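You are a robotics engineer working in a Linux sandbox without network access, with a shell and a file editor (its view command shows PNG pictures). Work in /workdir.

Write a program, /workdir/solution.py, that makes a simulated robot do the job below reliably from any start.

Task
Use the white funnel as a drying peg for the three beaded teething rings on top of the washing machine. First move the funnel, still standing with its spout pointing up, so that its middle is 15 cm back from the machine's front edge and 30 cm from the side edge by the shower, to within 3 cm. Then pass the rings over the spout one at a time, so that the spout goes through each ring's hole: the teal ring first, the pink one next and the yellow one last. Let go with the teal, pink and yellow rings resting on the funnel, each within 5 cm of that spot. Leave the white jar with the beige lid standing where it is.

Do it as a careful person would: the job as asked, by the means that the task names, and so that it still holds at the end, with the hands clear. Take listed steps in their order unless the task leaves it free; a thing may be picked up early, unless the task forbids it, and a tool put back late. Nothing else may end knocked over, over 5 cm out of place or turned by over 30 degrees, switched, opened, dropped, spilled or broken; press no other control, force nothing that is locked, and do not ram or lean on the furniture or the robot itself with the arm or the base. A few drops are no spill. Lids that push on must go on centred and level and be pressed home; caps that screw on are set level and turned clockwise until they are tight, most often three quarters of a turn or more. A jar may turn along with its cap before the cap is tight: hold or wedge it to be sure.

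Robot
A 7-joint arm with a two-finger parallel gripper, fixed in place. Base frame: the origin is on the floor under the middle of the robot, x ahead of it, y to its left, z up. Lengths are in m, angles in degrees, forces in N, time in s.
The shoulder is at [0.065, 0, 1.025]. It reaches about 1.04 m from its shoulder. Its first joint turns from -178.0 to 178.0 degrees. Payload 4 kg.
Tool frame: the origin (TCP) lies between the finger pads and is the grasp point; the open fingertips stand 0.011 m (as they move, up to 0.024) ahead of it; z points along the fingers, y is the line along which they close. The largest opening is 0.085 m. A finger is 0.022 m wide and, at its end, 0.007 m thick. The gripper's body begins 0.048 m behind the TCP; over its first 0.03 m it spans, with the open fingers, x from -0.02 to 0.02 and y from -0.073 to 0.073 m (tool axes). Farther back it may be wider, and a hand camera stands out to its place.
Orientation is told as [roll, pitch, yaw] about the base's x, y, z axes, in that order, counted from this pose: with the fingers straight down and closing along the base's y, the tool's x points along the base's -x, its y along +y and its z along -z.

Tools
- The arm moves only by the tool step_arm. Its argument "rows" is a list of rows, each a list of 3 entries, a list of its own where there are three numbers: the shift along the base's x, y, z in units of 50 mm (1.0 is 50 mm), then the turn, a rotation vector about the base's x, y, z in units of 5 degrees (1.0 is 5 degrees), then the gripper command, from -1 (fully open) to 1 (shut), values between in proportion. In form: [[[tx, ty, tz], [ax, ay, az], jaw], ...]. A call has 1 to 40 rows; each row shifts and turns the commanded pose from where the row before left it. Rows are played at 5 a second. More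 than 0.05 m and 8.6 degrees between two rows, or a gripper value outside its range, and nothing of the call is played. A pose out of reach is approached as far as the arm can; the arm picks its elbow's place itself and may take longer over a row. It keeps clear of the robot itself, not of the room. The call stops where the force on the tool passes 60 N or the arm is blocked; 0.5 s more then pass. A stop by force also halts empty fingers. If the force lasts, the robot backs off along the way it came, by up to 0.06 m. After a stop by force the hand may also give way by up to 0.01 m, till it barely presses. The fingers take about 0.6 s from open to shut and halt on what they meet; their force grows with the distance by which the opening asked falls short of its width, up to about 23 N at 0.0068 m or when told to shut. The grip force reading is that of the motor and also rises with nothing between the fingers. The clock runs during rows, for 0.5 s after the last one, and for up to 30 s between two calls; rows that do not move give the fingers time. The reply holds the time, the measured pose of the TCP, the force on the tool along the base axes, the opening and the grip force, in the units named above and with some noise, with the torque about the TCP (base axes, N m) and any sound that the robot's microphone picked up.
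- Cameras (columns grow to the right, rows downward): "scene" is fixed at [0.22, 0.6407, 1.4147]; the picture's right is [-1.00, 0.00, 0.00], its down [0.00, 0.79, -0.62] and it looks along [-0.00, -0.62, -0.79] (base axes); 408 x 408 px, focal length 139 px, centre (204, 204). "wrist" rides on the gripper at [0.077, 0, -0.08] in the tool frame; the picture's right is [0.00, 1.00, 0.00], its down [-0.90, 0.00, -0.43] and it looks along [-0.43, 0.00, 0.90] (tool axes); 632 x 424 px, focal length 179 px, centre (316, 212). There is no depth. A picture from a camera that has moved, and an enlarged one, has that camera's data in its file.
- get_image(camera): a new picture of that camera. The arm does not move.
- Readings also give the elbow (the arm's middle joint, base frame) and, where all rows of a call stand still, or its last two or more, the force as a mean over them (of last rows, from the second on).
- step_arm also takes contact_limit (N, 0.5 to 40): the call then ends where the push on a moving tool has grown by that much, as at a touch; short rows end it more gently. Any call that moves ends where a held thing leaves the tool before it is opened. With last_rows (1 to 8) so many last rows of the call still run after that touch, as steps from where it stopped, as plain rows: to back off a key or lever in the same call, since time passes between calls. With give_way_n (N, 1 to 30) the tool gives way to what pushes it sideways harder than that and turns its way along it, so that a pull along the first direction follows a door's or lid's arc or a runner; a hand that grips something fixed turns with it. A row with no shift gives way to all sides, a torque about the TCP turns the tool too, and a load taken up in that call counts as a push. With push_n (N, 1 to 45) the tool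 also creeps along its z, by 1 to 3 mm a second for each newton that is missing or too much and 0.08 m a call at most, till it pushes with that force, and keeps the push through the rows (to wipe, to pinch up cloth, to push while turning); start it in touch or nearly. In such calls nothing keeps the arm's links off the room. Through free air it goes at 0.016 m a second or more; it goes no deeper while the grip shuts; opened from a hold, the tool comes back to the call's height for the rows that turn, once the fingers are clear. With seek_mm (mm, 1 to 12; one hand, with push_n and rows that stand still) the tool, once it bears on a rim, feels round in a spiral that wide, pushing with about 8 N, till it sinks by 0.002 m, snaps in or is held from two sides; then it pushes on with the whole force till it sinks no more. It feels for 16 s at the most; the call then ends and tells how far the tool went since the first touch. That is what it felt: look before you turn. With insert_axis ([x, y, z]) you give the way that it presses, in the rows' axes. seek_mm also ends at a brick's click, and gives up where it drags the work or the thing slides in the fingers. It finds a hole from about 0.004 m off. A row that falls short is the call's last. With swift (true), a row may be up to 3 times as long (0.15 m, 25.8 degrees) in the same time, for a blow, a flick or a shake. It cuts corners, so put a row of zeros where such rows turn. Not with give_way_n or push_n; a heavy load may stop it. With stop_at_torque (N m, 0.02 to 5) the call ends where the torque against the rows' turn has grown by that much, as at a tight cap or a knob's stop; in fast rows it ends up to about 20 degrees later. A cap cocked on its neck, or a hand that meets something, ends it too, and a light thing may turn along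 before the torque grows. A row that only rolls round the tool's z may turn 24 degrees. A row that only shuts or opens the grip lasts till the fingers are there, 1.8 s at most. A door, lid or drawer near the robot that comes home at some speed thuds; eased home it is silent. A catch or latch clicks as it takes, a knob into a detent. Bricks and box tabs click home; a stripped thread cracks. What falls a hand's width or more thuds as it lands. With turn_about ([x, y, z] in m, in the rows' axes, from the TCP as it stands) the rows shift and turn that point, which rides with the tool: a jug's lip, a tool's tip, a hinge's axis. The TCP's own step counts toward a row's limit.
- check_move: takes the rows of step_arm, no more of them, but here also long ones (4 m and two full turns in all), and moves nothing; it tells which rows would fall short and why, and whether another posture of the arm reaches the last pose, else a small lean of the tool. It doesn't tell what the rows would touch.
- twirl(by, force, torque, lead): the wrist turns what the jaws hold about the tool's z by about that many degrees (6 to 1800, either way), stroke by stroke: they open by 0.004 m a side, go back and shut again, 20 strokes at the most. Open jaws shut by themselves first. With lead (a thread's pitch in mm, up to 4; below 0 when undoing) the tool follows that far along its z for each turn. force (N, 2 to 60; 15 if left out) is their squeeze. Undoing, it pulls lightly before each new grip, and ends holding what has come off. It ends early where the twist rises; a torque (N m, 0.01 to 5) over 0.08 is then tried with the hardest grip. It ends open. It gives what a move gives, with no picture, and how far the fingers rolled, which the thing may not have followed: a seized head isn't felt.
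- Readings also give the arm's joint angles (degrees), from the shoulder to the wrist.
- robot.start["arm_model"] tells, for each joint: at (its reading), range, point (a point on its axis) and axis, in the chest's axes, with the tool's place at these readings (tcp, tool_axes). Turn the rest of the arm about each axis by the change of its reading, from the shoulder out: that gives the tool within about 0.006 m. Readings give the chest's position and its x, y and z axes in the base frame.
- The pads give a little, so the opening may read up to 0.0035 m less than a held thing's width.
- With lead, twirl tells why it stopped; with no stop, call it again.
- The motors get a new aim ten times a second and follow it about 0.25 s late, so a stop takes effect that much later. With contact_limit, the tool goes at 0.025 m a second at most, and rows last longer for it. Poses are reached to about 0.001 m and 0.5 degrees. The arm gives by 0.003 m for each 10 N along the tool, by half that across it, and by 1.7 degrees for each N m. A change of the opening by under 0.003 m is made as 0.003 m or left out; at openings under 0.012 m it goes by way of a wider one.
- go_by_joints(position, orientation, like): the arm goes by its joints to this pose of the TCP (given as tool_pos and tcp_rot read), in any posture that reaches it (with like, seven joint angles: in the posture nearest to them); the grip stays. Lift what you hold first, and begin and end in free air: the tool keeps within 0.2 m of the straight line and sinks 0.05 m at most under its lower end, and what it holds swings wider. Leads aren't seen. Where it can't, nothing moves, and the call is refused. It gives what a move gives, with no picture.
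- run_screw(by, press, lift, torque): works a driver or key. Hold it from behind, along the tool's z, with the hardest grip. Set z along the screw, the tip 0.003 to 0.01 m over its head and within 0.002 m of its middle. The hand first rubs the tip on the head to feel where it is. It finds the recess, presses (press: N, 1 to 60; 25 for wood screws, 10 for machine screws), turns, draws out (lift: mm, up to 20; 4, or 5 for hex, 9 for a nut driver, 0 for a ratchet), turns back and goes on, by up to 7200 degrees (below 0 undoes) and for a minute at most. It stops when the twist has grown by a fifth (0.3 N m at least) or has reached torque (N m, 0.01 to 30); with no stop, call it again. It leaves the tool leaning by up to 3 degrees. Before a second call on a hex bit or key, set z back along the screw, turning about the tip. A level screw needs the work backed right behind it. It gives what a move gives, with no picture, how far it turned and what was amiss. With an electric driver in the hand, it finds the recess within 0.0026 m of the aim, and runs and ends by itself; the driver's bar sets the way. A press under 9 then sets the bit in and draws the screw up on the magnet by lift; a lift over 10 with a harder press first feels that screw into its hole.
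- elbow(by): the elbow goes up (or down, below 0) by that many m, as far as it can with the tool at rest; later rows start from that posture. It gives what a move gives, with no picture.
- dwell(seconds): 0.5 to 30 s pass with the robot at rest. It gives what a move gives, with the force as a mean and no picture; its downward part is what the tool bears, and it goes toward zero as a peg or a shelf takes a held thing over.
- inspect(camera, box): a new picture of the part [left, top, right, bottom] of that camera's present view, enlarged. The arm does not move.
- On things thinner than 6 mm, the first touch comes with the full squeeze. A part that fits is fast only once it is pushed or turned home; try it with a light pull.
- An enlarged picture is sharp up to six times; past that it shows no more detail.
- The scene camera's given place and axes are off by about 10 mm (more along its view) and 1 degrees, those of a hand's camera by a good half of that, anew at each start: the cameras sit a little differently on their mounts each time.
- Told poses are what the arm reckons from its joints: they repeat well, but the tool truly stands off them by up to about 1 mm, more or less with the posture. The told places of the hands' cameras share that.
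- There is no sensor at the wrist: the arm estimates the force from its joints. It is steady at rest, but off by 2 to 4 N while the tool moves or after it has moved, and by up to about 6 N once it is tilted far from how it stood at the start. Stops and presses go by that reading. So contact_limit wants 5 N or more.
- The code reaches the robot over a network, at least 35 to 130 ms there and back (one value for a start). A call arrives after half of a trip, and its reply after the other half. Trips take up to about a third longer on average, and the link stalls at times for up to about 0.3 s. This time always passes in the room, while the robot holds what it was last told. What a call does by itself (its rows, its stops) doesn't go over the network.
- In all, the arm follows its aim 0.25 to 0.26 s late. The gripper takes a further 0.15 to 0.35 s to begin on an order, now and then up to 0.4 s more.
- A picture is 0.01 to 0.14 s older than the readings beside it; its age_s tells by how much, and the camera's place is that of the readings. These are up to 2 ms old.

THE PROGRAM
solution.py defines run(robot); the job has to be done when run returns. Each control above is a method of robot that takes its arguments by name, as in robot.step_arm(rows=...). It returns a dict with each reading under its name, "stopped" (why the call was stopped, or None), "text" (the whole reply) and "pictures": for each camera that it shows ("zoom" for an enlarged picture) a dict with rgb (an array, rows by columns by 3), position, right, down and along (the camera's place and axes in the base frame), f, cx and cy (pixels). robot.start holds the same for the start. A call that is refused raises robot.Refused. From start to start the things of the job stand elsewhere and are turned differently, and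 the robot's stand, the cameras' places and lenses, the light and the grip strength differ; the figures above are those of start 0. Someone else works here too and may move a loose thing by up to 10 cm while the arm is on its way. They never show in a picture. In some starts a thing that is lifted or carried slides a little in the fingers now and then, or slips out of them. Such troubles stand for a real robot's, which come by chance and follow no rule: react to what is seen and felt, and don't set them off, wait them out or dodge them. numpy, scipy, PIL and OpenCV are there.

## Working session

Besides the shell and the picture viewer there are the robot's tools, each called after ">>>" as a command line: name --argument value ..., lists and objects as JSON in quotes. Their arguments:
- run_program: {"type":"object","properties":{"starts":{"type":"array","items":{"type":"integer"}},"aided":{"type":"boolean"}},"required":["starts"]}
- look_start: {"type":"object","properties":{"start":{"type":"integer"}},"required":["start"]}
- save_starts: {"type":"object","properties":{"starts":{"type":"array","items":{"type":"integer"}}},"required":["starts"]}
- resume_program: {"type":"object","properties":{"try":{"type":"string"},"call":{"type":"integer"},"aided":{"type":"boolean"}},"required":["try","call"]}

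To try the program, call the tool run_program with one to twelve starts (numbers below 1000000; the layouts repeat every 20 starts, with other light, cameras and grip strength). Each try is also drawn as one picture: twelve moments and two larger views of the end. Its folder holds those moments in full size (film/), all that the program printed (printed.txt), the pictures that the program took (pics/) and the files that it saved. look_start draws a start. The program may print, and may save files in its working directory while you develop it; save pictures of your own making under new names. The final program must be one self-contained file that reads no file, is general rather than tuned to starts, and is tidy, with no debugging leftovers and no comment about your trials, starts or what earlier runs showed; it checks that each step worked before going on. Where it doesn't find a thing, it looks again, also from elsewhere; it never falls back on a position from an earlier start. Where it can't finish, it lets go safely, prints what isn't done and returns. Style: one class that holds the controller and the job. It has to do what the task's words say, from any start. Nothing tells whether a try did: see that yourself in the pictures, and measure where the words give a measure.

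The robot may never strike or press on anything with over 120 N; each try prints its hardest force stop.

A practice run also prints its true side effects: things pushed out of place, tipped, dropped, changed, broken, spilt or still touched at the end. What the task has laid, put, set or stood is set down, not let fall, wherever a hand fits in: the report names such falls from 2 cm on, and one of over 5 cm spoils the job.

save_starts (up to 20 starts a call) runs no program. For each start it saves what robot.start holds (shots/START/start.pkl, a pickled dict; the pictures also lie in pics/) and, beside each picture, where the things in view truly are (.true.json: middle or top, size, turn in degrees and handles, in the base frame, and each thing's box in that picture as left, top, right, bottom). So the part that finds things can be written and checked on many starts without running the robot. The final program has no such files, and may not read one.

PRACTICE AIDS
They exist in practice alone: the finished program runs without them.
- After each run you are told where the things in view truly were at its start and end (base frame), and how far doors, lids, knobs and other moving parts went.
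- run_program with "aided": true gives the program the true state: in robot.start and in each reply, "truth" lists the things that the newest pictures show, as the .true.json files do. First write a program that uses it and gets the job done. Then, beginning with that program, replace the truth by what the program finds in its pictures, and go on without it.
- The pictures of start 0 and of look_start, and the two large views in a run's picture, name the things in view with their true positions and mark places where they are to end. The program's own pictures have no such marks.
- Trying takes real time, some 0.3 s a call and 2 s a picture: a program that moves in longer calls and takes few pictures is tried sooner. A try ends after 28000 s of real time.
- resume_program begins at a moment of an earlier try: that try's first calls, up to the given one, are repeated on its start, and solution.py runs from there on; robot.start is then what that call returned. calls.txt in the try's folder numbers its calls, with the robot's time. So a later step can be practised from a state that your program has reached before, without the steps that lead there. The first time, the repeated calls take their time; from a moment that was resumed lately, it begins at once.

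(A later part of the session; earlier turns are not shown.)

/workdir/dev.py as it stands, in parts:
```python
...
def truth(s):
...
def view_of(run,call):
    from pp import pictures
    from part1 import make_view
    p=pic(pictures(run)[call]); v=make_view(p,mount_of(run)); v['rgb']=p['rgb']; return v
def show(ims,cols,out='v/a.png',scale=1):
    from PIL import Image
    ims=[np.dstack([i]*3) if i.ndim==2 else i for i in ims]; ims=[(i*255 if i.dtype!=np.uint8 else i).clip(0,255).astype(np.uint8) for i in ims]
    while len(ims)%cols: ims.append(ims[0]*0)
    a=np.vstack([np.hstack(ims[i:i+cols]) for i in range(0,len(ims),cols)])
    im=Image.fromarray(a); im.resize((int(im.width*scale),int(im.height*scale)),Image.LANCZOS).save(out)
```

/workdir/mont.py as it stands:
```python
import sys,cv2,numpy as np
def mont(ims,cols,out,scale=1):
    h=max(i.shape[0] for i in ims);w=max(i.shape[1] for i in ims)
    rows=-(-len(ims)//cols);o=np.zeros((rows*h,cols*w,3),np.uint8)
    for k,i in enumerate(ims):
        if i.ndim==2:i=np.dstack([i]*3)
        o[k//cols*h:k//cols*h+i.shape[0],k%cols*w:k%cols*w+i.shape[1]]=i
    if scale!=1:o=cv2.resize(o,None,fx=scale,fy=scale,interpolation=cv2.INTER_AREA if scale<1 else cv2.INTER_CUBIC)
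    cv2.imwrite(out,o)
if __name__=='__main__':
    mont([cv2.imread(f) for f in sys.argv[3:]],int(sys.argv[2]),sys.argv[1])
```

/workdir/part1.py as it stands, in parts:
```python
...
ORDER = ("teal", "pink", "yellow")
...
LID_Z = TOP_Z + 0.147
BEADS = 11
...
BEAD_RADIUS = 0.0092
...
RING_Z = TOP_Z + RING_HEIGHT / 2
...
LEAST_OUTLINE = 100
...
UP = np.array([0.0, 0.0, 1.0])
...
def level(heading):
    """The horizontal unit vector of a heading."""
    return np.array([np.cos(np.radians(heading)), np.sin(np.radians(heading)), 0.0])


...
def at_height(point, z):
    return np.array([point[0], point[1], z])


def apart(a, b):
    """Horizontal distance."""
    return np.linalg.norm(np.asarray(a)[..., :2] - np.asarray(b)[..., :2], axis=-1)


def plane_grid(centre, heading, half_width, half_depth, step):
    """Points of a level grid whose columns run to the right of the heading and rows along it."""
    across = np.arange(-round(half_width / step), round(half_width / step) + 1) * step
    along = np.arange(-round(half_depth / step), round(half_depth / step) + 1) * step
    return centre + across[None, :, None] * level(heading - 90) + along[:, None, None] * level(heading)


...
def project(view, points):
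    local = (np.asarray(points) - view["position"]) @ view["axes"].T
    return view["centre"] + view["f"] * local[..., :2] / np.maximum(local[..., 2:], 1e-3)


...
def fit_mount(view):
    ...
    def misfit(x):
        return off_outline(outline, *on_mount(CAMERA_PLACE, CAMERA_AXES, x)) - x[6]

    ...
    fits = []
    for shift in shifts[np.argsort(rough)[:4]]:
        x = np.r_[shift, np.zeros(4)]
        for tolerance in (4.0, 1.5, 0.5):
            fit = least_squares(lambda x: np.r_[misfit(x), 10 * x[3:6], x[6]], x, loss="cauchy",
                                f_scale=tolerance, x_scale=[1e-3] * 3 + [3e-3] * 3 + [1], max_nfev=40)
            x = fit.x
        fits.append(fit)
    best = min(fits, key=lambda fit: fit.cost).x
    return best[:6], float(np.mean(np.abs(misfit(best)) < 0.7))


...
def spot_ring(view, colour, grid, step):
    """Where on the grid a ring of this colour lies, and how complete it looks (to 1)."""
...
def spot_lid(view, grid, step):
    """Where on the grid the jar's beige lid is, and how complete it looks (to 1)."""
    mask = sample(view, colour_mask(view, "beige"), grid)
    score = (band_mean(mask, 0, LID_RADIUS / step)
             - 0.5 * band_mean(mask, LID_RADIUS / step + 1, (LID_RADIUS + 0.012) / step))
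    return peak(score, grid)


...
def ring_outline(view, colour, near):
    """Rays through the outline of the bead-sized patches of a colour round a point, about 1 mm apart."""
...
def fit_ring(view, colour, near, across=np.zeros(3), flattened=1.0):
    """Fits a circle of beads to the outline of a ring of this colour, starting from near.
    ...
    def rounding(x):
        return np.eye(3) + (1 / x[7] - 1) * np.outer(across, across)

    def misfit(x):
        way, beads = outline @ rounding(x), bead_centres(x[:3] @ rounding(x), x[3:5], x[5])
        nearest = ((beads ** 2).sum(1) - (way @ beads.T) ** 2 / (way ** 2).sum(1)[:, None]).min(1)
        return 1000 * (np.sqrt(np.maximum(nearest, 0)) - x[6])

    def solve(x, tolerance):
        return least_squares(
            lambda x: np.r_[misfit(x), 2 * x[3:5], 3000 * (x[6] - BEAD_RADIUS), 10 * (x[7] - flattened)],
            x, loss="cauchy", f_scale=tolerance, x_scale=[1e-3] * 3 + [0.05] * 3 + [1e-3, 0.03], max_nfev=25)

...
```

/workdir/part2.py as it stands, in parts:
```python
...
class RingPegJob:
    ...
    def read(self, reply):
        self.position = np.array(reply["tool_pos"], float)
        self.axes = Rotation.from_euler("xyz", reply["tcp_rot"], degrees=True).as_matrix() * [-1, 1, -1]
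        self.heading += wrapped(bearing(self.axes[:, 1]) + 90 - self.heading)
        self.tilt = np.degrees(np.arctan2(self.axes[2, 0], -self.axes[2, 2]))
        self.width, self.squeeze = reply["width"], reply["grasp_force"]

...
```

```bash
cd /workdir && cat part2.py; cat trace.py.txt; cat build.sh; cat dev.py; cat sm.py; cat tr.sh; cat pp.py
```

```text
# ---------------------------------------------------------------- the job

class RingPegJob:
    """Drives the arm and does the job. A step that cannot go on raises RuntimeError."""

    def __init__(self, robot):
        self.robot = robot
        self.lens = robot.start["pictures"]["wrist"]
        self.mount = np.zeros(6)
        self.opening = FULL_OPENING
        self.heading = bearing(robot.start["tool_pos"] - SHOULDER) + robot.start["joint angles"][6]
        self.read(robot.start)
        self.front = None       # middle of the top's front edge
        self.back = None        # heading from the machine's front to its back
        self.funnel = None      # tip of the spout
        self.jar = None
        self.loose = {}         # colour: centre of each ring that is not on the funnel
        self.stack = []         # colours on the funnel, lowest first
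        self.held = None        # "funnel" or a ring's colour

    # ------------------------------------------------------------ motion

    def read(self, reply):
        self.position = np.array(reply["tool_pos"], float)
        self.axes = Rotation.from_euler("xyz", reply["tcp_rot"], degrees=True).as_matrix() * [-1, 1, -1]
        self.heading += wrapped(bearing(self.axes[:, 1]) + 90 - self.heading)
        self.tilt = np.degrees(np.arctan2(self.axes[2, 0], -self.axes[2, 2]))
        self.width, self.squeeze = reply["width"], reply["grasp_force"]

    def play(self, steps, **options):
        """Plays (shift, rotation vector) steps at the present opening; False if they were cut short."""
        jaw = 1 - 2 * self.opening / FULL_OPENING
        rows = [[(shift / ROW_SHIFT).tolist(), (turn / ROW_TURN).tolist(), jaw] for shift, turn in steps]
        for first in range(0, len(rows), MOST_ROWS):
            reply = self.robot.step_arm(rows=rows[first:first + MOST_ROWS], **options)
            self.read(reply)
            if reply["stopped"]:
                return False
        return True

    def move(self, position, heading=None, tilt=TILT, speed=0.15, **options):
        """Eases along a straight line to a pose; False if it was stopped or fell short."""
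        heading = self.heading if heading is None else heading
        shift = position - self.position
        turn = np.array([heading - self.heading, tilt - self.tilt])
        roll = Rotation.from_matrix(self.axes @ attitude(self.heading, self.tilt).T).as_rotvec()
        swing = np.linalg.norm(turn) + np.degrees(np.linalg.norm(roll))
        count = int(np.ceil(max(np.linalg.norm(shift) / speed / ROW_TIME, swing / 5, 1)))
        done = np.r_[(1 - np.cos(np.linspace(0, np.pi, count + 1))) / 2, 1]
        poses = [Rotation.from_rotvec(roll * (1 - part))
                 * Rotation.from_matrix(attitude(*([self.heading, self.tilt] + part * turn))) for part in done]
        steps = [(shift * part, (after * before.inv()).as_rotvec(degrees=True))
                 for part, before, after in zip(np.diff(done), poses, poses[1:])]
        return self.play(steps, **options) and np.linalg.norm(position - self.position) < 0.005

    def settle_at(self, position, heading=None, tilt=TILT):
        """Moves slowly to a pose nearby and corrects what the arm falls short by."""
        for _ in range(3):
            if not self.move(position, heading, tilt, speed=0.06):
                return False
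            if np.linalg.norm(position - self.position) < 0.0008:
                break
        return True

    def set_opening(self, opening, calm_readings=1):
        """Drives the fingers and waits until they are at rest; False if they do not come to rest."""
        self.opening, calm = opening, 0
        for _ in range(10):
            before = self.width
            calm = calm + 1 if self.play([(np.zeros(3), np.zeros(3))] * 3) and abs(self.width - before) < 0.001 else 0
            if calm == calm_readings:
                return True
        return False

    def let_go(self, opening=FULL_OPENING):
        self.set_opening(opening)
        self.held = None

    def rise(self):
        """Straight up until the hand is over everything on the top."""
        return self.position[2] > TRAVEL_Z - 0.005 or self.move(at_height(self.position, TRAVEL_Z), tilt=self.tilt)

    def travel(self, position, heading, tilt=TILT):
        """Up, then over the things to a pose at or above the travel height."""
        return self.rise() and self.move(position, heading, tilt)

    # ------------------------------------------------------------ planning

    def on_top(self, right, back, z):
        """The point so far right of the front edge's middle and so far back from it."""
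        return at_height(self.front + right * level(self.back - 90) + back * level(self.back), z)

    def top_coordinates(self, points):
        return (points - self.front) @ level(self.back - 90), (points - self.front) @ level(self.back)

    def inside_edges(self, points):
        """How far points lie inside the free part of the top."""
        right, back = self.top_coordinates(points)
        return np.minimum(TOP_WIDTH / 2 - np.abs(right), np.minimum(back, CABINET_FROM_FRONT - back))

    def spot(self):
        """Where the funnel belongs; the shower is on the right of the machine."""
        return self.on_top(TOP_WIDTH / 2 - SPOT_FROM_SIDE, SPOT_FROM_FRONT, SPOUT_Z)

    def posts(self, ignore=()):
        """The things on the top as upright cylinders."""
        posts = [(centre, RING_RADIUS, 2 * centre[2] - TOP_Z)
                 for colour, centre in self.loose.items() if colour not in ignore]
        if self.jar is not None:
            posts.append((self.jar, JAR_RADIUS, LID_Z))
        if self.funnel is not None and "funnel" not in ignore:
            radii = np.linspace(FUNNEL_RADIUS, SPOUT_RADIUS, 6)
            tops = np.r_[TOP_Z + np.arange(1, 6) * CONE_HEIGHT / 5, SPOUT_Z]
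            posts += [(self.funnel, radius, top) for radius, top in zip(radii, tops)]
            if self.stack:
                posts.append((self.funnel, RING_RADIUS, seat_z(len(self.stack) - 0.5)))
        return posts

    def room(self, positions, heading, opening, ignore):
        """The least gap that the hand has to things, cabinet and shower screen at each position."""
        balls = hand_balls(opening)
        centres = positions[..., None, :] + balls[:, :3] @ attitude(heading, TILT).T
        right, back = self.top_coordinates(centres)
        gaps = [CABINET_FROM_FRONT - back, TOP_WIDTH / 2 + SCREEN_FROM_SIDE - right]
        gaps += [off_post(centres, post) for post in self.posts(ignore)]
        return (np.min(gaps, 0) - balls[:, 3]).min(-1)

    def best_heading(self, positions, opening, ignore, liked=None):
        """The heading that leaves the hand room at all positions, suits the arm and is near the liked one."""
        positions = np.atleast_2d(positions)
        outward = bearing(positions.mean(0) - SHOULDER)
        liked = outward if liked is None else liked

        def merit(heading):
            reach = np.linalg.norm(positions - WRIST_BEHIND_TCP * attitude(heading, TILT)[:, 2] - SHOULDER, axis=1)
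            ease = min(reach.min() - WRIST_REACH[0], WRIST_REACH[1] - reach.max(), 0.015)
            room = self.room(positions, heading, opening, ignore).min()
            return 2 * min(room, 0.008) + min(room, 0.025) + ease - 1e-4 * abs(heading - liked)

        return max(outward + np.arange(-100.0, 101, 4), key=merit)

    def gap_to_things(self, points, radius, ignore, above=TOP_Z):
        """The gap that a disc, carried at a height, has to the things at each of the points."""
        gaps = [apart(points, place) - size - radius for place, size, top in self.posts(ignore) if top > above]
        return np.min(gaps + [np.ones(points.shape[:-1])], 0)

    def funnel_target(self):
        """The spot, shifted a little if something stands very close to it, and the gap there."""
        places = plane_grid(self.spot(), self.back, 0.016, 0.016, 0.002).reshape(-1, 3)
        places = places[apart(places, self.spot()) <= 0.0161]
        gaps = self.gap_to_things(places, FUNNEL_RADIUS, ["funnel"])
        best = np.argmax(2 * np.minimum(gaps, 0.008) - apart(places, self.spot()))
        return places[best], gaps[best]

    def funnel_route(self, target):
        """The lowest lift and a corner point with which the funnel gets to the target untouched."""
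        corners = plane_grid(self.on_top(0, 0.16, SPOUT_Z), self.back, 0.24, 0.10, 0.02).reshape(-1, 3)
        corners = np.vstack([(self.funnel + target) / 2, corners])
        ways = np.concatenate([np.linspace(self.funnel, corners, 20), np.linspace(corners, target, 20)])
        length = apart(corners, self.funnel) + apart(corners, target)
        for lift in (0.008, RING_HEIGHT + 0.012, LID_Z - TOP_Z + 0.015):
            gaps = self.gap_to_things(ways, FUNNEL_RADIUS, ["funnel"], TOP_Z + lift - 0.005)
            clear = gaps.min(0) >= min(0.012, gaps[0, 0] - 0.001, gaps[-1, 0] - 0.001)
            if clear.any():
                break
        return lift, corners[np.argmin(length + ~clear)]

    def free_place(self, colour):
        """A place on the top, near the hand and off the funnel's spot, with room for a ring."""
        places = plane_grid(self.on_top(0, 0.16, RING_Z), self.back, 0.24, 0.10, 0.01).reshape(-1, 3)
        gaps = np.minimum(self.gap_to_things(places, RING_RADIUS, [colour]),
                          apart(places, self.spot()) - FUNNEL_RADIUS - RING_RADIUS)
        return places[np.argmax(np.minimum(gaps, 0.04) - 0.1 * apart(places, self.position))]

    # ------------------------------------------------------------ seeing

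    def look(self):
        return make_view(self.robot.get_image(camera="wrist")["pictures"]["wrist"], self.mount)

    def enlarge(self, middle, half_height):
        """An enlarged view of the part of the wrist picture round a pixel."""
        size = np.array(self.lens["rgb"].shape[1::-1])
        half = size * min(0.5, max(half_height / size[1], 1 / 12))
        middle = np.clip(middle, half, size - half)
        box = np.round(np.r_[middle - half, middle + half]).astype(int).tolist()
        return make_view(self.robot.inspect(camera="wrist", box=box)["pictures"]["zoom"], self.mount)

    def look_at(self, point, radius):
        """An enlarged view of everything within a radius of a point."""
        position, axes = on_mount(self.position + self.axes @ CAMERA_PLACE, CAMERA_AXES @ self.axes.T, self.mount)
        camera = {"position": position, "axes": axes, "f": self.lens["f"],
                  "centre": np.array([self.lens["cx"], self.lens["cy"]])}
        depth = max((point - position) @ axes[2], 0.02)
        return self.enlarge(project(camera, point), self.lens["f"] * radius / depth)

    def top_grid(self, z, step):
        return plane_grid(self.on_top(0, 0.165, z), self.back, 0.35, 0.215, step)

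    def find_machine(self):
        """Looks round from near the shoulder for a top of the machine's size with rings on it."""
        first = make_view(self.lens, self.mount)
        grid = plane_grid(at_height(SHOULDER, RING_Z), 0, 0.9, 0.9, 0.004)
        ring, clear = max((spot_ring(first, colour, grid, 0.004) for colour in ORDER), key=lambda seen: seen[1])
        outward = bearing((ring if clear > 0.6 else self.position) - SHOULDER)
        for azimuth in outward + np.array([0, -30, 30, -60, 60]):
            self.move(at_height(SHOULDER + 0.3 * level(azimuth), TOP_Z + 0.35), azimuth)
            view = self.look()
            rings = [centre for centre, clear in (spot_ring(view, colour, grid, 0.004) for colour in ORDER)
                     if clear > 0.6]
            if rings:
                near = at_height(np.mean(rings, 0), TOP_Z)
                headings = bearing(near - SHOULDER) + np.arange(-60, 61, 2.0)
                self.front, self.back, clear = find_top(view, near, headings, 0.4, 0.005)
                if clear > 0.35 and min(self.inside_edges(np.array(rings))) > -0.02:
                    return
        raise RuntimeError("the washing machine's top was not found")

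    def calibrate(self):
        """Finds how the wrist camera sits on its mount, with the white top behind the gripper."""
        height, width = self.lens["rgb"].shape[:2]
        for right in (0.0, -0.07, 0.07):
            self.travel(self.on_top(right, 0.19, TRAVEL_Z + 0.02), self.back, 50.0)
            self.mount = np.zeros(6)
            self.mount, share = fit_mount(self.enlarge(np.array([width / 2, height * 0.75]), height / 4))
            if share > 0.75:
                return
        raise RuntimeError("the wrist camera could not be calibrated")

    def measure_top(self):
        for back in (0.0, 0.05, -0.04):
            self.travel(self.on_top(0, back, TOP_Z + 0.33), self.back)
            front, heading, clear = find_top(self.look(), self.front, self.back + np.arange(-4, 4.1, 0.5), 0.04, 0.002)
            if clear > 0.4:
                self.front, self.back = front, heading
                return
        raise RuntimeError("the edges of the machine's top are not clear")

    def note_things(self, view):
        """Takes note of the jar and the loose rings that a view shows; returns their names."""
        seen = set()
        lid, clear = spot_lid(view, self.top_grid(LID_Z, 0.002), 0.002)
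        if clear > 0.6:
            self.jar = lid
            seen.add("jar")
        grid = self.top_grid(RING_Z, 0.002)
        for colour in ORDER:
            centre, clear = spot_ring(view, colour, grid, 0.002)
            if clear > 0.6 and colour != self.held and colour not in self.stack:
                self.loose[colour] = centre
                seen.add(colour)
        return seen

    def note_funnel(self, middle, radius):
        """Takes note of the funnel if it stands within about a radius of a point; True if it does."""
        view = self.look_at(at_height(middle, TOP_Z), radius)
        tip, clear = spot_funnel(view, self.top_grid(SPOUT_Z, 0.001), 0.001)
        if clear > 0.55:
            self.funnel = tip
        return clear > 0.55

    def survey(self):
        """Looks over the whole top, from other places too while something is missing; returns what is."""
        missing = {"jar", "funnel", *ORDER} - set(self.stack)
        for right, back in ((0, 0), (0.14, 0.02), (-0.14, 0.02), (0, 0.12)):
            place = self.on_top(right, back, TOP_Z + 0.33)
            if np.linalg.norm(place - self.position) > 0.01:
                self.travel(place, self.back)
            missing -= self.note_things(self.look())
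            if "funnel" in missing and self.note_funnel(self.on_top(0, 0.15, TOP_Z), 0.27):
                missing.remove("funnel")
            if not missing:
                break
        return missing

    def hover_over_funnel(self, heading):
        """Brings the camera straight over the spout and measures it; returns that view, or None."""
        for _ in range(3):
            camera = attitude(heading, TILT) @ CAMERA_PLACE
< truncated lines 281-305 >
...   """Takes the funnel by its spout and carries it, just off the top, to its spot."""
        way = np.linspace(self.spout_grip(self.funnel, self.back), self.spout_grip(self.spot(), self.back), 6)
        heading = self.best_heading(way, SPOUT_OPENING, ["funnel"])
        if self.hover_over_funnel(heading) is None:
            return
        self.note_things(self.look())
        target, gap = self.funnel_target()
        if gap < 0.002:
            return
        self.opening = SPOUT_OPENING
        if not (self.settle_at(at_height(self.spout_grip(self.funnel, heading), SPOUT_Z + 0.04), heading)
                and self.spout_still_there()
                and self.move(self.spout_grip(self.funnel, heading), heading, speed=0.05, contact_limit=TOUCH)
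                and self.spout_still_there()):
            return
        self.set_opening(0.0)
        if self.has_spout():
            self.held = "funnel"
            lift, corner = self.funnel_route(target)
            for point in (self.funnel, corner, target):
                if not (self.move(self.spout_grip(point, heading) + lift * UP, heading, speed=0.06)
                        and self.has_spout()):
                    break
        self.set_funnel_down()

    def has_spout(self):
        return 0.005 < self.width < 0.022

    def set_funnel_down(self):
        """Lowers the funnel onto the top, where the hand is, and lets go."""
        if self.has_spout():
            self.funnel = at_height(self.position + 0.006 * level(self.heading), SPOUT_Z)
            self.move(self.spout_grip(self.funnel, self.heading), speed=0.03, contact_limit=TOUCH)
        self.let_go(SPOUT_OPENING)

    # ------------------------------------------------------------ the rings

    def ring_grip(self, centre, heading):
        """The TCP for pads that span a ring at its widest, just clear of what it lies on."""
        return centre + (finger_depth(2 * RING_RADIUS) - RING_HEIGHT / 2 + 0.002) * UP - 0.003 * level(heading)

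    def see_loose_ring(self, colour, radius):
        """Measures a loose ring where it was last seen; None if it is not there."""
        ring = fit_ring(self.look_at(self.loose[colour], radius), colour, self.loose[colour])
        if ring is not None:
            flat = ring["normal"][2] > np.cos(np.radians(10)) and ring["centre"][2] < RING_Z + 0.008
            self.loose[colour] = at_height(ring["centre"], RING_Z) if flat else ring["centre"]
        return ring

    def has_ring(self):
        return self.squeeze > 1.2 and self.width > 0.035

    def see_held_ring(self):
        """The ring as it sits in the fingers now, or None if it is not seen there."""
        expected = self.position - self.ring_grip(np.zeros(3), self.heading)
        ring = fit_ring(self.look_at(expected, 0.06), self.held, expected, self.axes[:, 1], self.width / 0.068)
        return ring if ring and np.linalg.norm(ring["centre"] - expected) < 0.018 else None

    def pick_ring(self, colour):
        """Grips a ring lightly across its outside and lifts it; True if it came up with the hand."""
        heading = self.best_heading(self.ring_grip(self.loose[colour], self.back), FULL_OPENING, [colour])
        self.opening = FULL_OPENING
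        self.travel(at_height(self.loose[colour] - 0.02 * level(heading), TRAVEL_Z), heading)
        self.note_things(self.look())
        if self.see_loose_ring(colour, 0.07) is None:
            return False
        centre = self.loose[colour]
        heading = self.best_heading(self.ring_grip(centre, heading), FULL_OPENING, [colour])
        grip = self.ring_grip(centre, heading)
        if not (self.move(at_height(grip, TRAVEL_Z), heading) and self.move(grip + 0.03 * UP, heading, speed=0.1)
                and self.see_loose_ring(colour, 0.055) and apart(self.loose[colour], centre) < 0.008):
            return False
        grip = self.ring_grip(self.loose[colour], heading)
        if not (self.settle_at(grip + 0.018 * UP, heading)
                and self.move(grip, heading, speed=0.03, contact_limit=TOUCH)):
            return False
        if self.set_opening(RING_OPENING, calm_readings=2) and self.has_ring():
            self.held = colour
            self.move(grip + (RING_HEIGHT + 0.01) * UP, heading, speed=0.05)
            if self.has_ring():
                return True
        self.let_go()
        return False

    def carry_to_spout(self, heading):
        """Carries the held ring low toward the funnel, then up until the camera is straight over the spout."""
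        way = np.linspace(self.position, at_height(self.funnel, self.position[2]), 40)
        free = ((self.room(way, self.heading, FULL_OPENING, [self.held]) > 0.012)
                & (self.gap_to_things(way, RING_RADIUS, [self.held]) > 0.015))
        last = max(0, np.argmin(free) - 1)
        z = self.ring_grip(self.funnel + 0.025 * UP, heading)[2]
        over = at_height(self.funnel - attitude(heading, TILT) @ CAMERA_PLACE, z)
        return ((last < 2 or self.move(way[last], speed=0.08))
                and self.move(at_height(self.position, z), speed=0.1) and self.move(over, heading, speed=0.08))

    def thread_ring(self):
        """Passes the held ring over the spout and lowers it to its seat; False if it cannot go on."""
        seat = at_height(self.funnel, seat_z(len(self.stack)))
        heading = self.best_heading(self.ring_grip(seat, self.back), FULL_OPENING, ["funnel", self.held])
        if not self.carry_to_spout(heading):
            return False
        tip = spot_spout(self.look_at(self.funnel, 0.04), self.funnel, 0.012)
        if tip is None:
            return False
        self.funnel = tip
        for _ in range(4):
            ring = self.see_held_ring()
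            if ring is None:
                return False
            miss = at_height(tip - ring["centre"], 0)
            if np.linalg.norm(miss) < 0.002:
                self.move(self.position + miss - (ring["centre"][2] - seat[2] - 0.008) * UP, heading,
                          speed=0.04, contact_limit=TOUCH)
                return True
            self.settle_at(self.position + miss, heading)
        return False

    def lay_ring_down(self):
        """Takes the ring, if it is still in the fingers, down to a free place on the top."""
        if not self.has_ring():
            return
        self.note_things(self.look())
        self.note_funnel(self.funnel, 0.18)
        place = self.free_place(self.held)
        heading = self.best_heading(self.ring_grip(place, self.back), FULL_OPENING, [self.held])
        grip = self.ring_grip(place, heading) + 0.003 * UP
        if self.travel(at_height(grip, TRAVEL_Z), heading) and self.move(grip + 0.03 * UP, speed=0.1):
            self.move(grip, speed=0.03, contact_limit=TOUCH)

    def ring_is_seated(self, colour):
        """Looks down the spout: True if the ring lies round it, below its tip."""
        view = self.hover_over_funnel(self.heading)
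        ring = view and fit_ring(view, colour, at_height(self.funnel, seat_z(len(self.stack))))
        return bool(ring) and apart(ring["centre"], self.funnel) < 0.015 and ring["centre"][2] < SPOUT_Z - 0.01

    def place_ring(self, colour):
        if not self.pick_ring(colour):
            return
        if not self.thread_ring():
            self.lay_ring_down()
        self.let_go()
        if self.ring_is_seated(colour):
            self.stack.append(colour)
            del self.loose[colour]

    # ------------------------------------------------------------ the whole job

    def run(self):
        self.find_machine()
        self.calibrate()
        self.measure_top()
        for _ in range(12):
            missing = self.survey()
            if "funnel" in missing:
                raise RuntimeError("the funnel is not seen standing on the top")
            if apart(self.funnel, self.spot()) > 0.02:
                self.move_funnel()
            elif len(self.stack) < len(ORDER):
                self.place_ring(ORDER[len(self.stack)])
            else:
                break
        self.travel(self.on_top(0, 0.03, TRAVEL_Z), self.back, 55)
        self.look_at(self.funnel - 0.05 * UP, 0.08)


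def run(robot):
    RingPegJob(robot).run()


_LOG = []
def _short(x):
    if isinstance(x, dict):
        return '{view}' if 'grey' in x else '{' + ' '.join(f'{k}={_short(v)}' for k, v in x.items()) + '}'
    if isinstance(x, np.ndarray):
        return str(np.round(x, 4).tolist()) if x.size < 8 else 'arr'
    if isinstance(x, (tuple, list)):
        return '(' + ', '.join(_short(v) for v in x) + ')'
    if isinstance(x, (float, np.floating)):
        return f'{x:.4g}'
    return str(x)
def _traced(name, f, skip, args=True):
    def g(*a, **k):
        r = f(*a, **k)
        _LOG.append(f"{name}({_short(a[skip:])[1:-1] if args else ''}) -> {_short(r)}")
        return r
    return g
for _n in ('fit_ring', 'fit_mount', 'spot_spout'):
    globals()[_n] = _traced(_n, globals()[_n], 1)
for _n in ('find_top', 'spot_funnel'):
    globals()[_n] = _traced(_n, globals()[_n], 1, False)
for _n in ('see_spout', 'funnel_target', 'funnel_route', 'survey', 'pick_ring', 'thread_ring', 'note_things', 'move_funnel', 'free_place', 'lay_ring_down', 'ring_is_seated', 'best_heading'):
    if hasattr(RingPegJob, _n):
        setattr(RingPegJob, _n, _traced(_n, getattr(RingPegJob, _n), 1, _n not in ('best_heading', 'see_spout', 'note_things')))
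class _Spy:
    def __init__(s, robot):
        s.r = robot; s.start = robot.start; s.Refused = robot.Refused; s.n = 0; s.p = 0
    def __getattr__(s, name):
        def g(**k):
            r = getattr(s.r, name)(**k); s.n += 1
            if 'tool_pos' in r:
                extra = [l for l in r['text'].split('\n') if not l.startswith(('joints allow','stopped')) and l.split(':')[0] not in ('mean force', 'clock', 'tool_pos', 'tcp_rot', 'wrist_force', 'torque', 'width', 'grasp_force', 'joint angles', 'elbow', 'chest position', 'chest axes')]
                _LOG.append(f"#{s.n} t={r['clock']} n={len(k.get('rows', []))}{'c' if 'contact_limit' in k else ''} {r['tool_pos']} {r['tcp_rot']} F{r['wrist_force']} w={r['width']} g={r['grasp_force']} j={[round(j) for j in r['joint angles']]} {r['stopped'] or ''} {extra or ''}")
            else:
                _LOG.append(f'#{s.n} {name}')
            if r.get('truth') and name != 'step_arm':
                _LOG.append('    truth ' + ' '.join(f"{t['name'][:4]}{t['centre']}/{t.get('tilt')}" for t in r['truth'] if t['name'] in ('funnel', 'teething ring')))
            return r
        return g
_run = run
def run(robot):
    try:
        _run(_Spy(robot))
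    finally:
        open('trace.txt', 'w').write('\n'.join(_LOG) + '\n')
#!/bin/bash
cd /workdir; cat part1.py part2.py > solution.py; [ "$1" = final ] || cat trace.py.txt >> solution.py; python3 -c "import solution"
import pickle,json,cv2,numpy as np,glob
from mont import mont
STARTS=(0,2,5,6,9,10,12,13,15,17,18,19)
def truth(s):
    T={}
    for c in ('scene','wrist'):
        for t in json.load(open(f'/workdir/shots/{s%20}/pics/000_{c}.true.json'))['things']:
            T[(t['name'],tuple(t.get('centre',t.get('top'))))]=t
    T=list(T.values())
    g=lambda n:[np.array(t.get('centre',t.get('top'))) for t in T if t['name']==n]
    r=g('teething ring')
    return dict(teal=r[0],pink=r[1],yellow=r[2],funnel=g('funnel')[0],goal=g('washer top')[0],jar=g('scent bead jar')[0])
def load(s,run='003'):
    L=pickle.load(open(f'/workdir/runs/{run}_start{s}/log.pkl','rb'))
    return {l['tag']:l for l in L}
def pproj(p,P):
    d=np.array(P)-p['position'];z=d@p['along']
    return np.stack([p['cx']+p['f']*(d@p['right'])/z,p['cy']+p['f']*(d@p['down'])/z],-1)-.5
def pic(path):
    from PIL import Image
    p=json.load(open(path.replace('.png','.json')))
    p['rgb']=np.array(Image.open(path).convert('RGB'))
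    return p
def mount_of(run):
    import re
    d=glob.glob(f'/workdir/runs/{run}*')[0]
    l=[l for l in open(d+'/trace.txt') if l.startswith('fit_mount')][-1]
    return np.array(eval(re.search(r'\[.*\]',l).group(0)))
def view_of(run,call):
    from pp import pictures
    from part1 import make_view
    p=pic(pictures(run)[call]); v=make_view(p,mount_of(run)); v['rgb']=p['rgb']; return v
def show(ims,cols,out='v/a.png',scale=1):
    from PIL import Image
    ims=[np.dstack([i]*3) if i.ndim==2 else i for i in ims]; ims=[(i*255 if i.dtype!=np.uint8 else i).clip(0,255).astype(np.uint8) for i in ims]
    while len(ims)%cols: ims.append(ims[0]*0)
    a=np.vstack([np.hstack(ims[i:i+cols]) for i in range(0,len(ims),cols)])
    im=Image.fromarray(a); im.resize((int(im.width*scale),int(im.height*scale)),Image.LANCZOS).save(out)
"""sm.py run : one short summary per start"""
import sys,glob,re
for d in sorted(glob.glob(f'/workdir/runs/{sys.argv[1]}*'),key=lambda d:int(d.split('start')[-1])):
    o=[]
    try: L=open(d+'/trace.txt').read().split('\n')
    except OSError: continue
    call=0
    for l in L:
        m=re.match(r'#(\d+)',l)
        if m: call=m.group(1)
        if l.startswith('fit_mount'): o.append('cal'+l.split(', ')[-1][:4])
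        elif l.startswith('move_funnel'): o.append('F')
        elif l.startswith('survey') and 'set()' not in l: o.append(l[11:])
        elif l.startswith('pick_ring'): o.append(l[10]+('+' if 'True' in l else f'-#{call}'))
        elif l.startswith('thread_ring') and 'False' in l: o.append(f'T-#{call}')
        elif l.startswith('ring_is_seated'): o.append('ok' if 'True' in l else 'NO')
        elif 'stopped' in l and not re.search(r'n=3 .*left the tool',l): o.append(f"[#{call} {l.split('stopped')[1][:45]}]")
    print(d.split('/')[-1],' '.join(o), '|', open(d+'/printed.txt').read().strip()[-200:])
#!/bin/bash
# tr.sh run from to : compact trace
sed -n "${2:-1},${3:-\$}p" runs/$1*/trace.txt | awk '/^    truth/{if($0==last)next; last=$0} {print}' | sed -E 's/ j=\[[^]]*\]//; s/^(#[0-9]+) (inspect|get_image)$/\1/; s/; the commanded pose.*//' | cut -c1-230 | grep -vE '^#[0-9]+$'
"""pp.py run out cols scale call... : montage of the pictures taken at the given call numbers"""
import sys,glob,re,os
from PIL import Image, ImageDraw
def pictures(run):
    d=glob.glob(f'/workdir/runs/{run}*')[0]
    calls=[int(l.split()[0]) for l in open(d+'/calls.txt') if l.split()[-1] in('inspect','get_image')]
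    f=[x for x in sorted(glob.glob(d+'/pics/*.png'),key=lambda x:int(os.path.basename(x).split('_')[0])) if not os.path.basename(x).startswith('000')]
    return dict(zip(calls,f))
if __name__=='__main__':
    out,cols,scale=sys.argv[1],int(sys.argv[2]),float(sys.argv[3])
    ims=[]
    for a in sys.argv[4:]:
        if ':' in a: run,a=a.split(':'); P=pictures(run)
        im=Image.open(P[int(a)]).convert('RGB'); im=im.resize((int(632*scale),int(424*scale)),Image.LANCZOS); ImageDraw.Draw(im).text((3,3),f'{run} #{a}',fill=(255,0,0)); ims.append(im)
    w,h=ims[0].size
    M=Image.new('RGB',(w*cols,h*-(-len(ims)//cols)))
    for i,im in enumerate(ims): M.paste(im,(i%cols*w,i//cols*h))
    M.save(out)
```

```bash
cd /workdir && sed -n 275,312p part2.py; ls runs | tail -20
```

```text
        return missing

    def hover_over_funnel(self, heading):
        """Brings the camera straight over the spout and measures it; returns that view, or None."""
        for _ in range(3):
            camera = attitude(heading, TILT) @ CAMERA_PLACE
            self.travel(at_height(self.funnel - camera, TRAVEL_Z + 0.01), heading)
            view = self.look_at(at_height(self.funnel, TOP_Z), 0.10)
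            tip = spot_spout(view, self.funnel, 0.04)
            if tip is None:
                return None
            moved, self.funnel = apart(tip, self.funnel), tip
            if moved < 0.012:
                return view
        return None

    def spout_still_there(self):
        tip = spot_spout(self.look_at(self.funnel, 0.035), self.funnel, 0.008)
        if tip is not None:
            self.funnel = tip
        return tip is not None

    # ------------------------------------------------------------ the funnel

    def spout_grip(self, tip, heading):
        """The TCP for pads on the spout, above any rings."""
        z = max(SPOUT_Z - 0.015, seat_z(len(self.stack) - 0.5) + finger_depth(0.012) + 0.003)
        return at_height(tip - 0.006 * level(heading), z)

    def move_funnel(self):
        """Takes the funnel by its spout and carries it, just off the top, to its spot."""
        way = np.linspace(self.spout_grip(self.funnel, self.back), self.spout_grip(self.spot(), self.back), 6)
        heading = self.best_heading(way, SPOUT_OPENING, ["funnel"])
        if self.hover_over_funnel(heading) is None:
            return
        self.note_things(self.look())
        target, gap = self.funnel_target()
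        if gap < 0.002:
003_start15
003_start17
003_start18
003_start19
003_start2
003_start5
003_start6
003_start9
004_start3
005_start3
006_start3
007_start3
008_start3
009_start3
010_start0
010_start1
010_start2
010_start4
010_start6
010_start7
```

```bash
cd /workdir && export OMP_NUM_THREADS=1 OPENBLAS_NUM_THREADS=1 && cat > t11.py <<'EOF'
from dev import *
import part1
from part1 import *
v=view_of('010_start6',55)
near=np.array([.3887,.321,.9996]); across=np.array([.703,-.7112,0])
src=open('part1.py').read()
src=src.replace("        best = min(fits, key=lambda fit: fit.cost).x\n        fitting","        for f in fits[-3:]: print(np.round(f.cost,1), np.round(f.x[:3]-guess,4), np.round(f.x[3:],3), (np.abs(misfit(f.x))<.8).mean())\n        best = min(fits, key=lambda fit: fit.cost).x\n        fitting")
g={}
exec(src,g)
print(g['fit_ring'](v,'teal',near,across,.84))
o=ring_outline(v,'teal',near)
im=v['rgb'].copy()
for p in project(v,v['position']+o*.1): cv2.circle(im,(int(p[0]),int(p[1])),1,(255,0,0),-1)
p=project(v,near);cv2.circle(im,(int(p[0]),int(p[1])),3,(0,0,255),-1)
show([im],1)
EOF
python3 t11.py; ./tr.sh 010_start6 70 110
```

```text
5.5 [0.003  0.003  0.0008] [-0.016  0.011 -0.173  0.009  0.901] 0.9885057471264368
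5.5 [0.003  0.003  0.0008] [-0.016  0.011  0.399  0.009  0.901] 0.9885057471264368
1.4 [0.0306 0.0483 0.1053] [ 4.000e-03 -1.249e+00  7.960e-01  1.000e-03  8.400e-01] 1.0
None
#34 t=48.3 n=8 [0.2053, 0.4639, 0.9019] [-0.1, 19.8, -106.8] F[0.9, 1.4, 0.6] w=0.0853 g=0.2  
    truth funn[0.391, 0.324, 0.912]/0 teet[0.206, 0.467, 0.858]/0 teet[0.35, 0.559, 0.858]/0 teet[0.264, 0.372, 0.858]/0
fit_ring(teal, [0.2057, 0.4671, 0.8585]) -> {centre=[0.2059, 0.4675, 0.8615] normal=[-0.0018, -0.0057, 1.0] n=(294, 294) s=1}
#36 t=49.7 n=3 [0.2043, 0.4647, 0.8886] [0.2, 20.3, -106.7] F[1.9, 1.7, 1.1] w=0.0853 g=0.1  
#37 t=50.7 n=2 [0.2058, 0.4652, 0.8896] [-0.1, 19.9, -106.8] F[1.2, 1.7, 0.5] w=0.0853 g=0.0  
#38 t=51.8 n=2 [0.205, 0.4642, 0.8894] [-0.1, 19.9, -106.8] F[0.4, 1.7, 0.8] w=0.0853 g=0.1  
#39 t=53.5 n=5c [0.2043, 0.4649, 0.871] [0.2, 20.3, -106.6] F[1.7, 1.5, 1.6] w=0.0853 g=0.0  
#40 t=56.7 n=3 [0.2036, 0.465, 0.8721] [0.1, 20.3, -106.7] F[-0.3, 0.3, 3.3] w=0.0588 g=5.8 stopped in row 3: the held thing left the tool
#41 t=58.8 n=3 [0.2044, 0.4657, 0.8716] [0.0, 20.3, -106.5] F[0.8, 1.2, 3.5] w=0.0609 g=10.0 stopped in row 3: the held thing left the tool
#42 t=60.5 n=3 [0.2041, 0.4655, 0.8707] [0.0, 20.2, -106.5] F[1.1, 1.0, 1.1] w=0.0655 g=0.0 stopped in row 3: the held thing left the tool
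#43 t=62.4 n=3 [0.2044, 0.4654, 0.8716] [0.0, 20.4, -106.6] F[2.3, 2.0, 4.4] w=0.0609 g=1.6  
#44 t=64.1 n=3 [0.2042, 0.465, 0.872] [0.0, 20.4, -106.6] F[1.4, 0.9, 4.4] w=0.0592 g=16.9  
#45 t=66.1 n=3 [0.2034, 0.4648, 0.8723] [0.0, 20.3, -106.6] F[-0.1, 0.4, 5.2] w=0.0571 g=3.5  
#46 t=67.3 n=3 [0.2034, 0.4649, 0.8723] [0.0, 20.3, -106.6] F[0.2, 0.7, 5.1] w=0.0571 g=3.8  
#47 t=68.6 n=3 [0.2034, 0.4649, 0.8723] [0.0, 20.3, -106.6] F[0.1, 0.7, 5.2] w=0.0571 g=4.2  
#48 t=70.0 n=4 [0.2059, 0.465, 0.8969] [0.0, 20.1, -106.6] F[2.1, 0.8, 0.4] w=0.0571 g=3.1  
pick_ring(teal) -> True
best_heading() -> 44.73
#49 t=71.3 n=3 [0.22, 0.4548, 0.8966] [-0.1, 19.7, -106.8] F[1.7, 1.5, -0.5] w=0.0571 g=3.2  
#50 t=73.3 n=7 [0.2202, 0.4541, 1.013] [0.0, 20.3, -106.6] F[1.8, 1.1, 0.5] w=0.0571 g=3.1  
#51 t=77.0 n=15 [0.3604, 0.2913, 1.0128] [0.0, 19.8, -135.3] F[1.1, 0.7, 1.3] w=0.0571 g=2.8  
    truth funn[0.391, 0.324, 0.912]/0 teet[0.365, 0.297, 0.999]/0 teet[0.35, 0.559, 0.858]/0 teet[0.264, 0.372, 0.858]/0
spot_spout([0.3918, 0.3237, 0.975], 0.012) -> [0.3919, 0.3239, 0.975]
fit_ring(teal, [0.3625, 0.2934, 1.0001], [0.7034, -0.7108, 0.0], 0.8397) -> {centre=[0.3652, 0.2967, 1.001] normal=[-0.0138, 0.027, 0.9995] n=(197, 202) s=0.8981}
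#54 t=79.0 n=5 [0.3866, 0.3189, 1.0123] [0.1, 20.1, -135.3] F[1.2, 0.0, 0.1] w=0.0571 g=3.6  
    truth funn[0.391, 0.324, 0.912]/0 teet[0.391, 0.324, 0.998]/0 teet[0.35, 0.559, 0.858]/0 teet[0.264, 0.372, 0.858]/0
fit_ring(teal, [0.3887, 0.321, 0.9996], [0.703, -0.7112, 0.0016], 0.8397) -> None
thread_ring() -> False
    truth funn[0.391, 0.324, 0.912]/0 teet[0.391, 0.324, 0.999]/0 teet[0.35, 0.559, 0.858]/0 teet[0.264, 0.372, 0.858]/0
note_things() -> {'pink', 'jar', 'yellow'}
spot_funnel() -> ([0.3918, 0.3223, 0.975], 0.8832)
free_place(teal) -> [0.4112, 0.1885, 0.8585]
best_heading() -> 28.44
```

```bash
cd /workdir && export OMP_NUM_THREADS=1 OPENBLAS_NUM_THREADS=1 && cat > t12.py <<'EOF'
from dev import *
from part1 import *
print('start  ring-goal ring-jar ring-funnel ring-ring jar-goal jar-funnel funnel-goal')
for s in range(20):
    try: T=truth(s)
    except Exception as e: print(s,e); continue
    R=[T[c] for c in ORDER]
    print(s,np.round([min(apart(r,T['goal']) for r in R),min(apart(r,T['jar']) for r in R),min(apart(r,T['funnel']) for r in R),min(apart(R[i],R[i-1]) for i in range(3)),apart(T['jar'],T['goal']),apart(T['jar'],T['funnel']),apart(T['funnel'],T['goal'])],3))
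EOF
python3 t12.py
cat > t13.py <<'EOF'
from dev import *
from part1 import *
from pp import pictures
import re
for s in (0,1,2,4,6,7):
    run=f'010_start{s}'
    L=open(f'runs/{run}/trace.txt').read().split('\n')
    T=truth(s)
    ft=[l for l in L if l.startswith('find_top')][-1]
    front,back,_=eval(ft.split('-> ')[1]); front=np.array(front)
    grid=lambda z:plane_grid(at_height(front+.165*level(back),z),back,.35,.215,.002)
    call=0;calls=[]
    for l in L:
        m=re.match(r'#(\d+)',l)
        if m: call=int(m.group(1))
        if l.startswith('spot_funnel'): calls.append(call)
    o=[]
    for c in calls[:3]:
        for k in (c-1,c):
            v=view_of(run,k)
            p,cl=spot_lid(v,grid(LID_Z),.002)
            rs=[spot_ring(v,col,grid(RING_Z),.002)[1] for col in ORDER]
            o.append(f'#{k} lid {cl:.2f}/{apart(p,T["jar"])*1000:.0f}mm r{np.round(rs,2)}')
    print(run,*o,sep='\n   ')
EOF
python3 t13.py
```

```text
start  ring-goal ring-jar ring-funnel ring-ring jar-goal jar-funnel funnel-goal
0 [0.123 0.318 0.239 0.163 0.223 0.158 0.116]
1 [0.116 0.362 0.225 0.125 0.255 0.141 0.131]
2 [0.138 0.401 0.37  0.106 0.263 0.127 0.246]
3 [0.13  0.313 0.185 0.117 0.188 0.179 0.072]
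4 [0.128 0.308 0.187 0.158 0.192 0.205 0.117]
5 [0.171 0.342 0.361 0.111 0.17  0.169 0.227]
6 [0.138 0.353 0.246 0.111 0.215 0.203 0.15 ]
7 [0.162 0.354 0.366 0.135 0.218 0.154 0.235]
8 [0.129 0.307 0.314 0.091 0.178 0.173 0.212]
9 [0.124 0.379 0.246 0.104 0.256 0.149 0.124]
10 [0.137 0.326 0.318 0.112 0.197 0.148 0.185]
11 [0.136 0.334 0.158 0.123 0.215 0.177 0.07 ]
12 [0.12  0.171 0.325 0.142 0.121 0.232 0.224]
13 [0.128 0.296 0.306 0.181 0.173 0.187 0.24 ]
14 [0.128 0.332 0.185 0.096 0.204 0.181 0.083]
15 [0.113 0.239 0.218 0.134 0.127 0.178 0.166]
16 [0.128 0.294 0.17  0.114 0.189 0.215 0.105]
17 [0.135 0.328 0.246 0.125 0.216 0.145 0.158]
18 [0.132 0.4   0.187 0.105 0.268 0.244 0.086]
19 [0.19  0.413 0.283 0.107 0.232 0.133 0.099]
010_start0
   #7 lid 0.98/5mm r[1.   1.   0.99]
   #8 lid 0.97/3mm r[1. 1. 1.]
   #27 lid 0.97/5mm r[1.   1.   0.99]
   #28 lid 0.98/3mm r[1. 1. 1.]
   #56 lid 0.97/5mm r[0.87 1.   0.99]
   #57 lid 0.97/1mm r[0.84 1.   1.  ]
010_start1
   #7 lid 0.98/4mm r[1.   1.   0.99]
   #8 lid 0.85/6mm r[1. 1. 1.]
   #16 lid 0.98/4mm r[1.   1.   0.99]
   #17 lid 0.87/4mm r[1. 1. 1.]
   #37 lid 0.97/4mm r[1.   1.   0.99]
   #38 lid 0.87/4mm r[1. 1. 1.]
010_start2
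   #7 lid 0.78/5mm r[1.   0.91 0.94]
   #8 lid 0.77/10mm r[1. 1. 1.]
   #26 lid 0.20/375mm r[1.   0.73 0.76]
   #27 lid 0.68/16mm r[1. 1. 1.]
   #42 lid 0.76/5mm r[1.   0.86 0.92]
   #43 lid 0.73/13mm r[1. 1. 1.]
010_start4
   #7 lid 0.97/3mm r[1.   1.   0.99]
   #8 lid 0.97/5mm r[1. 1. 1.]
   #26 lid 0.97/3mm r[1.   1.   0.99]
   #27 lid 0.94/5mm r[1. 1. 1.]
   #55 lid 0.97/5mm r[0.91 1.   0.99]
   #56 lid 0.95/5mm r[0.89 1.   1.  ]
010_start6
   #7 lid 0.85/5mm r[1.   0.98 0.97]
   #8 lid 0.92/7mm r[1. 1. 1.]
   #26 lid 0.17/328mm r[1.   0.81 0.94]
   #27 lid 0.91/7mm r[1. 1. 1.]
   #56 lid 0.93/7mm r[0.26 1.   0.73]
   #57 lid 0.16/94mm r[0.26 1.   0.73]
010_start7
   #8 lid 0.98/5mm r[1.   0.97 0.92]
   #9 lid 0.72/8mm r[1.   1.   0.99]
   #29 lid 0.98/5mm r[1.   0.95 0.93]
   #30 lid 0.69/8mm r[1. 1. 1.]
   #59 lid 0.98/5mm r[0.92 0.97 0.93]
   #60 lid 0.68/8mm r[0.9 1.  1. ]
```

```bash
cd /workdir && export OMP_NUM_THREADS=1 OPENBLAS_NUM_THREADS=1 && cp part1.py part1_v1.py && cp part2.py part2_v1.py && python3 - <<'EOF'
s=open('part1.py').read()
old=s[s.index("    def solve(x, tolerance):"):]
new='''    start = np.r_[guess, 0, 0, 0, BEAD_RADIUS, flattened]
    leeway = np.array([0.04, 0.04, 0.06, 2, 2, 2, 0.0015, 0.3])

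    def solve(x, tolerance):
        return least_squares(
            lambda x: np.r_[misfit(x), 2 * x[3:5], 3000 * (x[6] - BEAD_RADIUS), 10 * (x[7] - flattened)],
            x, bounds=(start - leeway, start + leeway), loss="cauchy", f_scale=tolerance,
            x_scale=[1e-3] * 3 + [0.05] * 3 + [1e-3, 0.03], max_nfev=25)

    fits = []
    for lean in ((0, 0), (0.6, 0), (-0.6, 0), (0, 0.6), (0, -0.6)):
        for phase in np.arange(3) * 2 * np.pi / BEADS / 3:
            fits.append(solve(solve(start + np.r_[0, 0, 0, lean, phase, 0, 0], 3.0).x, 0.5))
        best = min(fits, key=lambda fit: fit.cost).x
        fitting = np.abs(misfit(best)) < 0.8
        if fitting.mean() > 0.85:
            break
    if fitting.sum() < max(LEAST_OUTLINE, len(outline) / 2):
        return None
    normal = Rotation.from_rotvec([*best[3:5], 0]).apply(UP) @ rounding(best)
    return {"centre": view["position"] + best[:3], "normal": normal / np.linalg.norm(normal) * np.sign(normal[2]),
            "n": (int(fitting.sum()), len(fitting)), "s": best[7]}
'''
s=s.replace(old,new)
open('part1.py','w').write(s)
EOF
cat > t14.py <<'EOF'
"""re-run all fit_ring calls of a run with the present code"""
from dev import *
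from part1 import *
import re,sys,glob,time
for d in sorted(glob.glob(f'runs/{sys.argv[1]}*')):
    run=d.split('/')[-1]
    call=0
    for l in open(d+'/trace.txt'):
        m=re.match(r'#(\d+)',l)
        if m: call=int(m.group(1))
        if l.startswith('fit_ring'):
            a=l[9:l.index(') ->')]; col=a.split(',')[0]; args=[np.array(x) for x in eval('('+a[len(col)+1:]+',)')]
            t=time.time(); r=fit_ring(view_of(run,call),col,*args); t=time.time()-t
            m=re.search(r'centre=(\[.*?\])',l)
            dv=np.round((r['centre']-eval(m.group(1)))*1000,1) if r and m else None
            if dv is None or np.abs(dv).max()>0.5 or r['n'][0]<.85*r['n'][1] or t>1: print(run,call,col,dv,r and (r['n'],np.round(r['normal'],2),round(r['s'],2)),round(t,1))
EOF
python3 t14.py 010
```

```text
010_start2 39 teal None None 0.6
010_start6 55 teal None ((258, 261), array([0.01, 0.02, 1.  ]), np.float64(0.9)) 0.1
010_start6 66 teal None None 0.0
```

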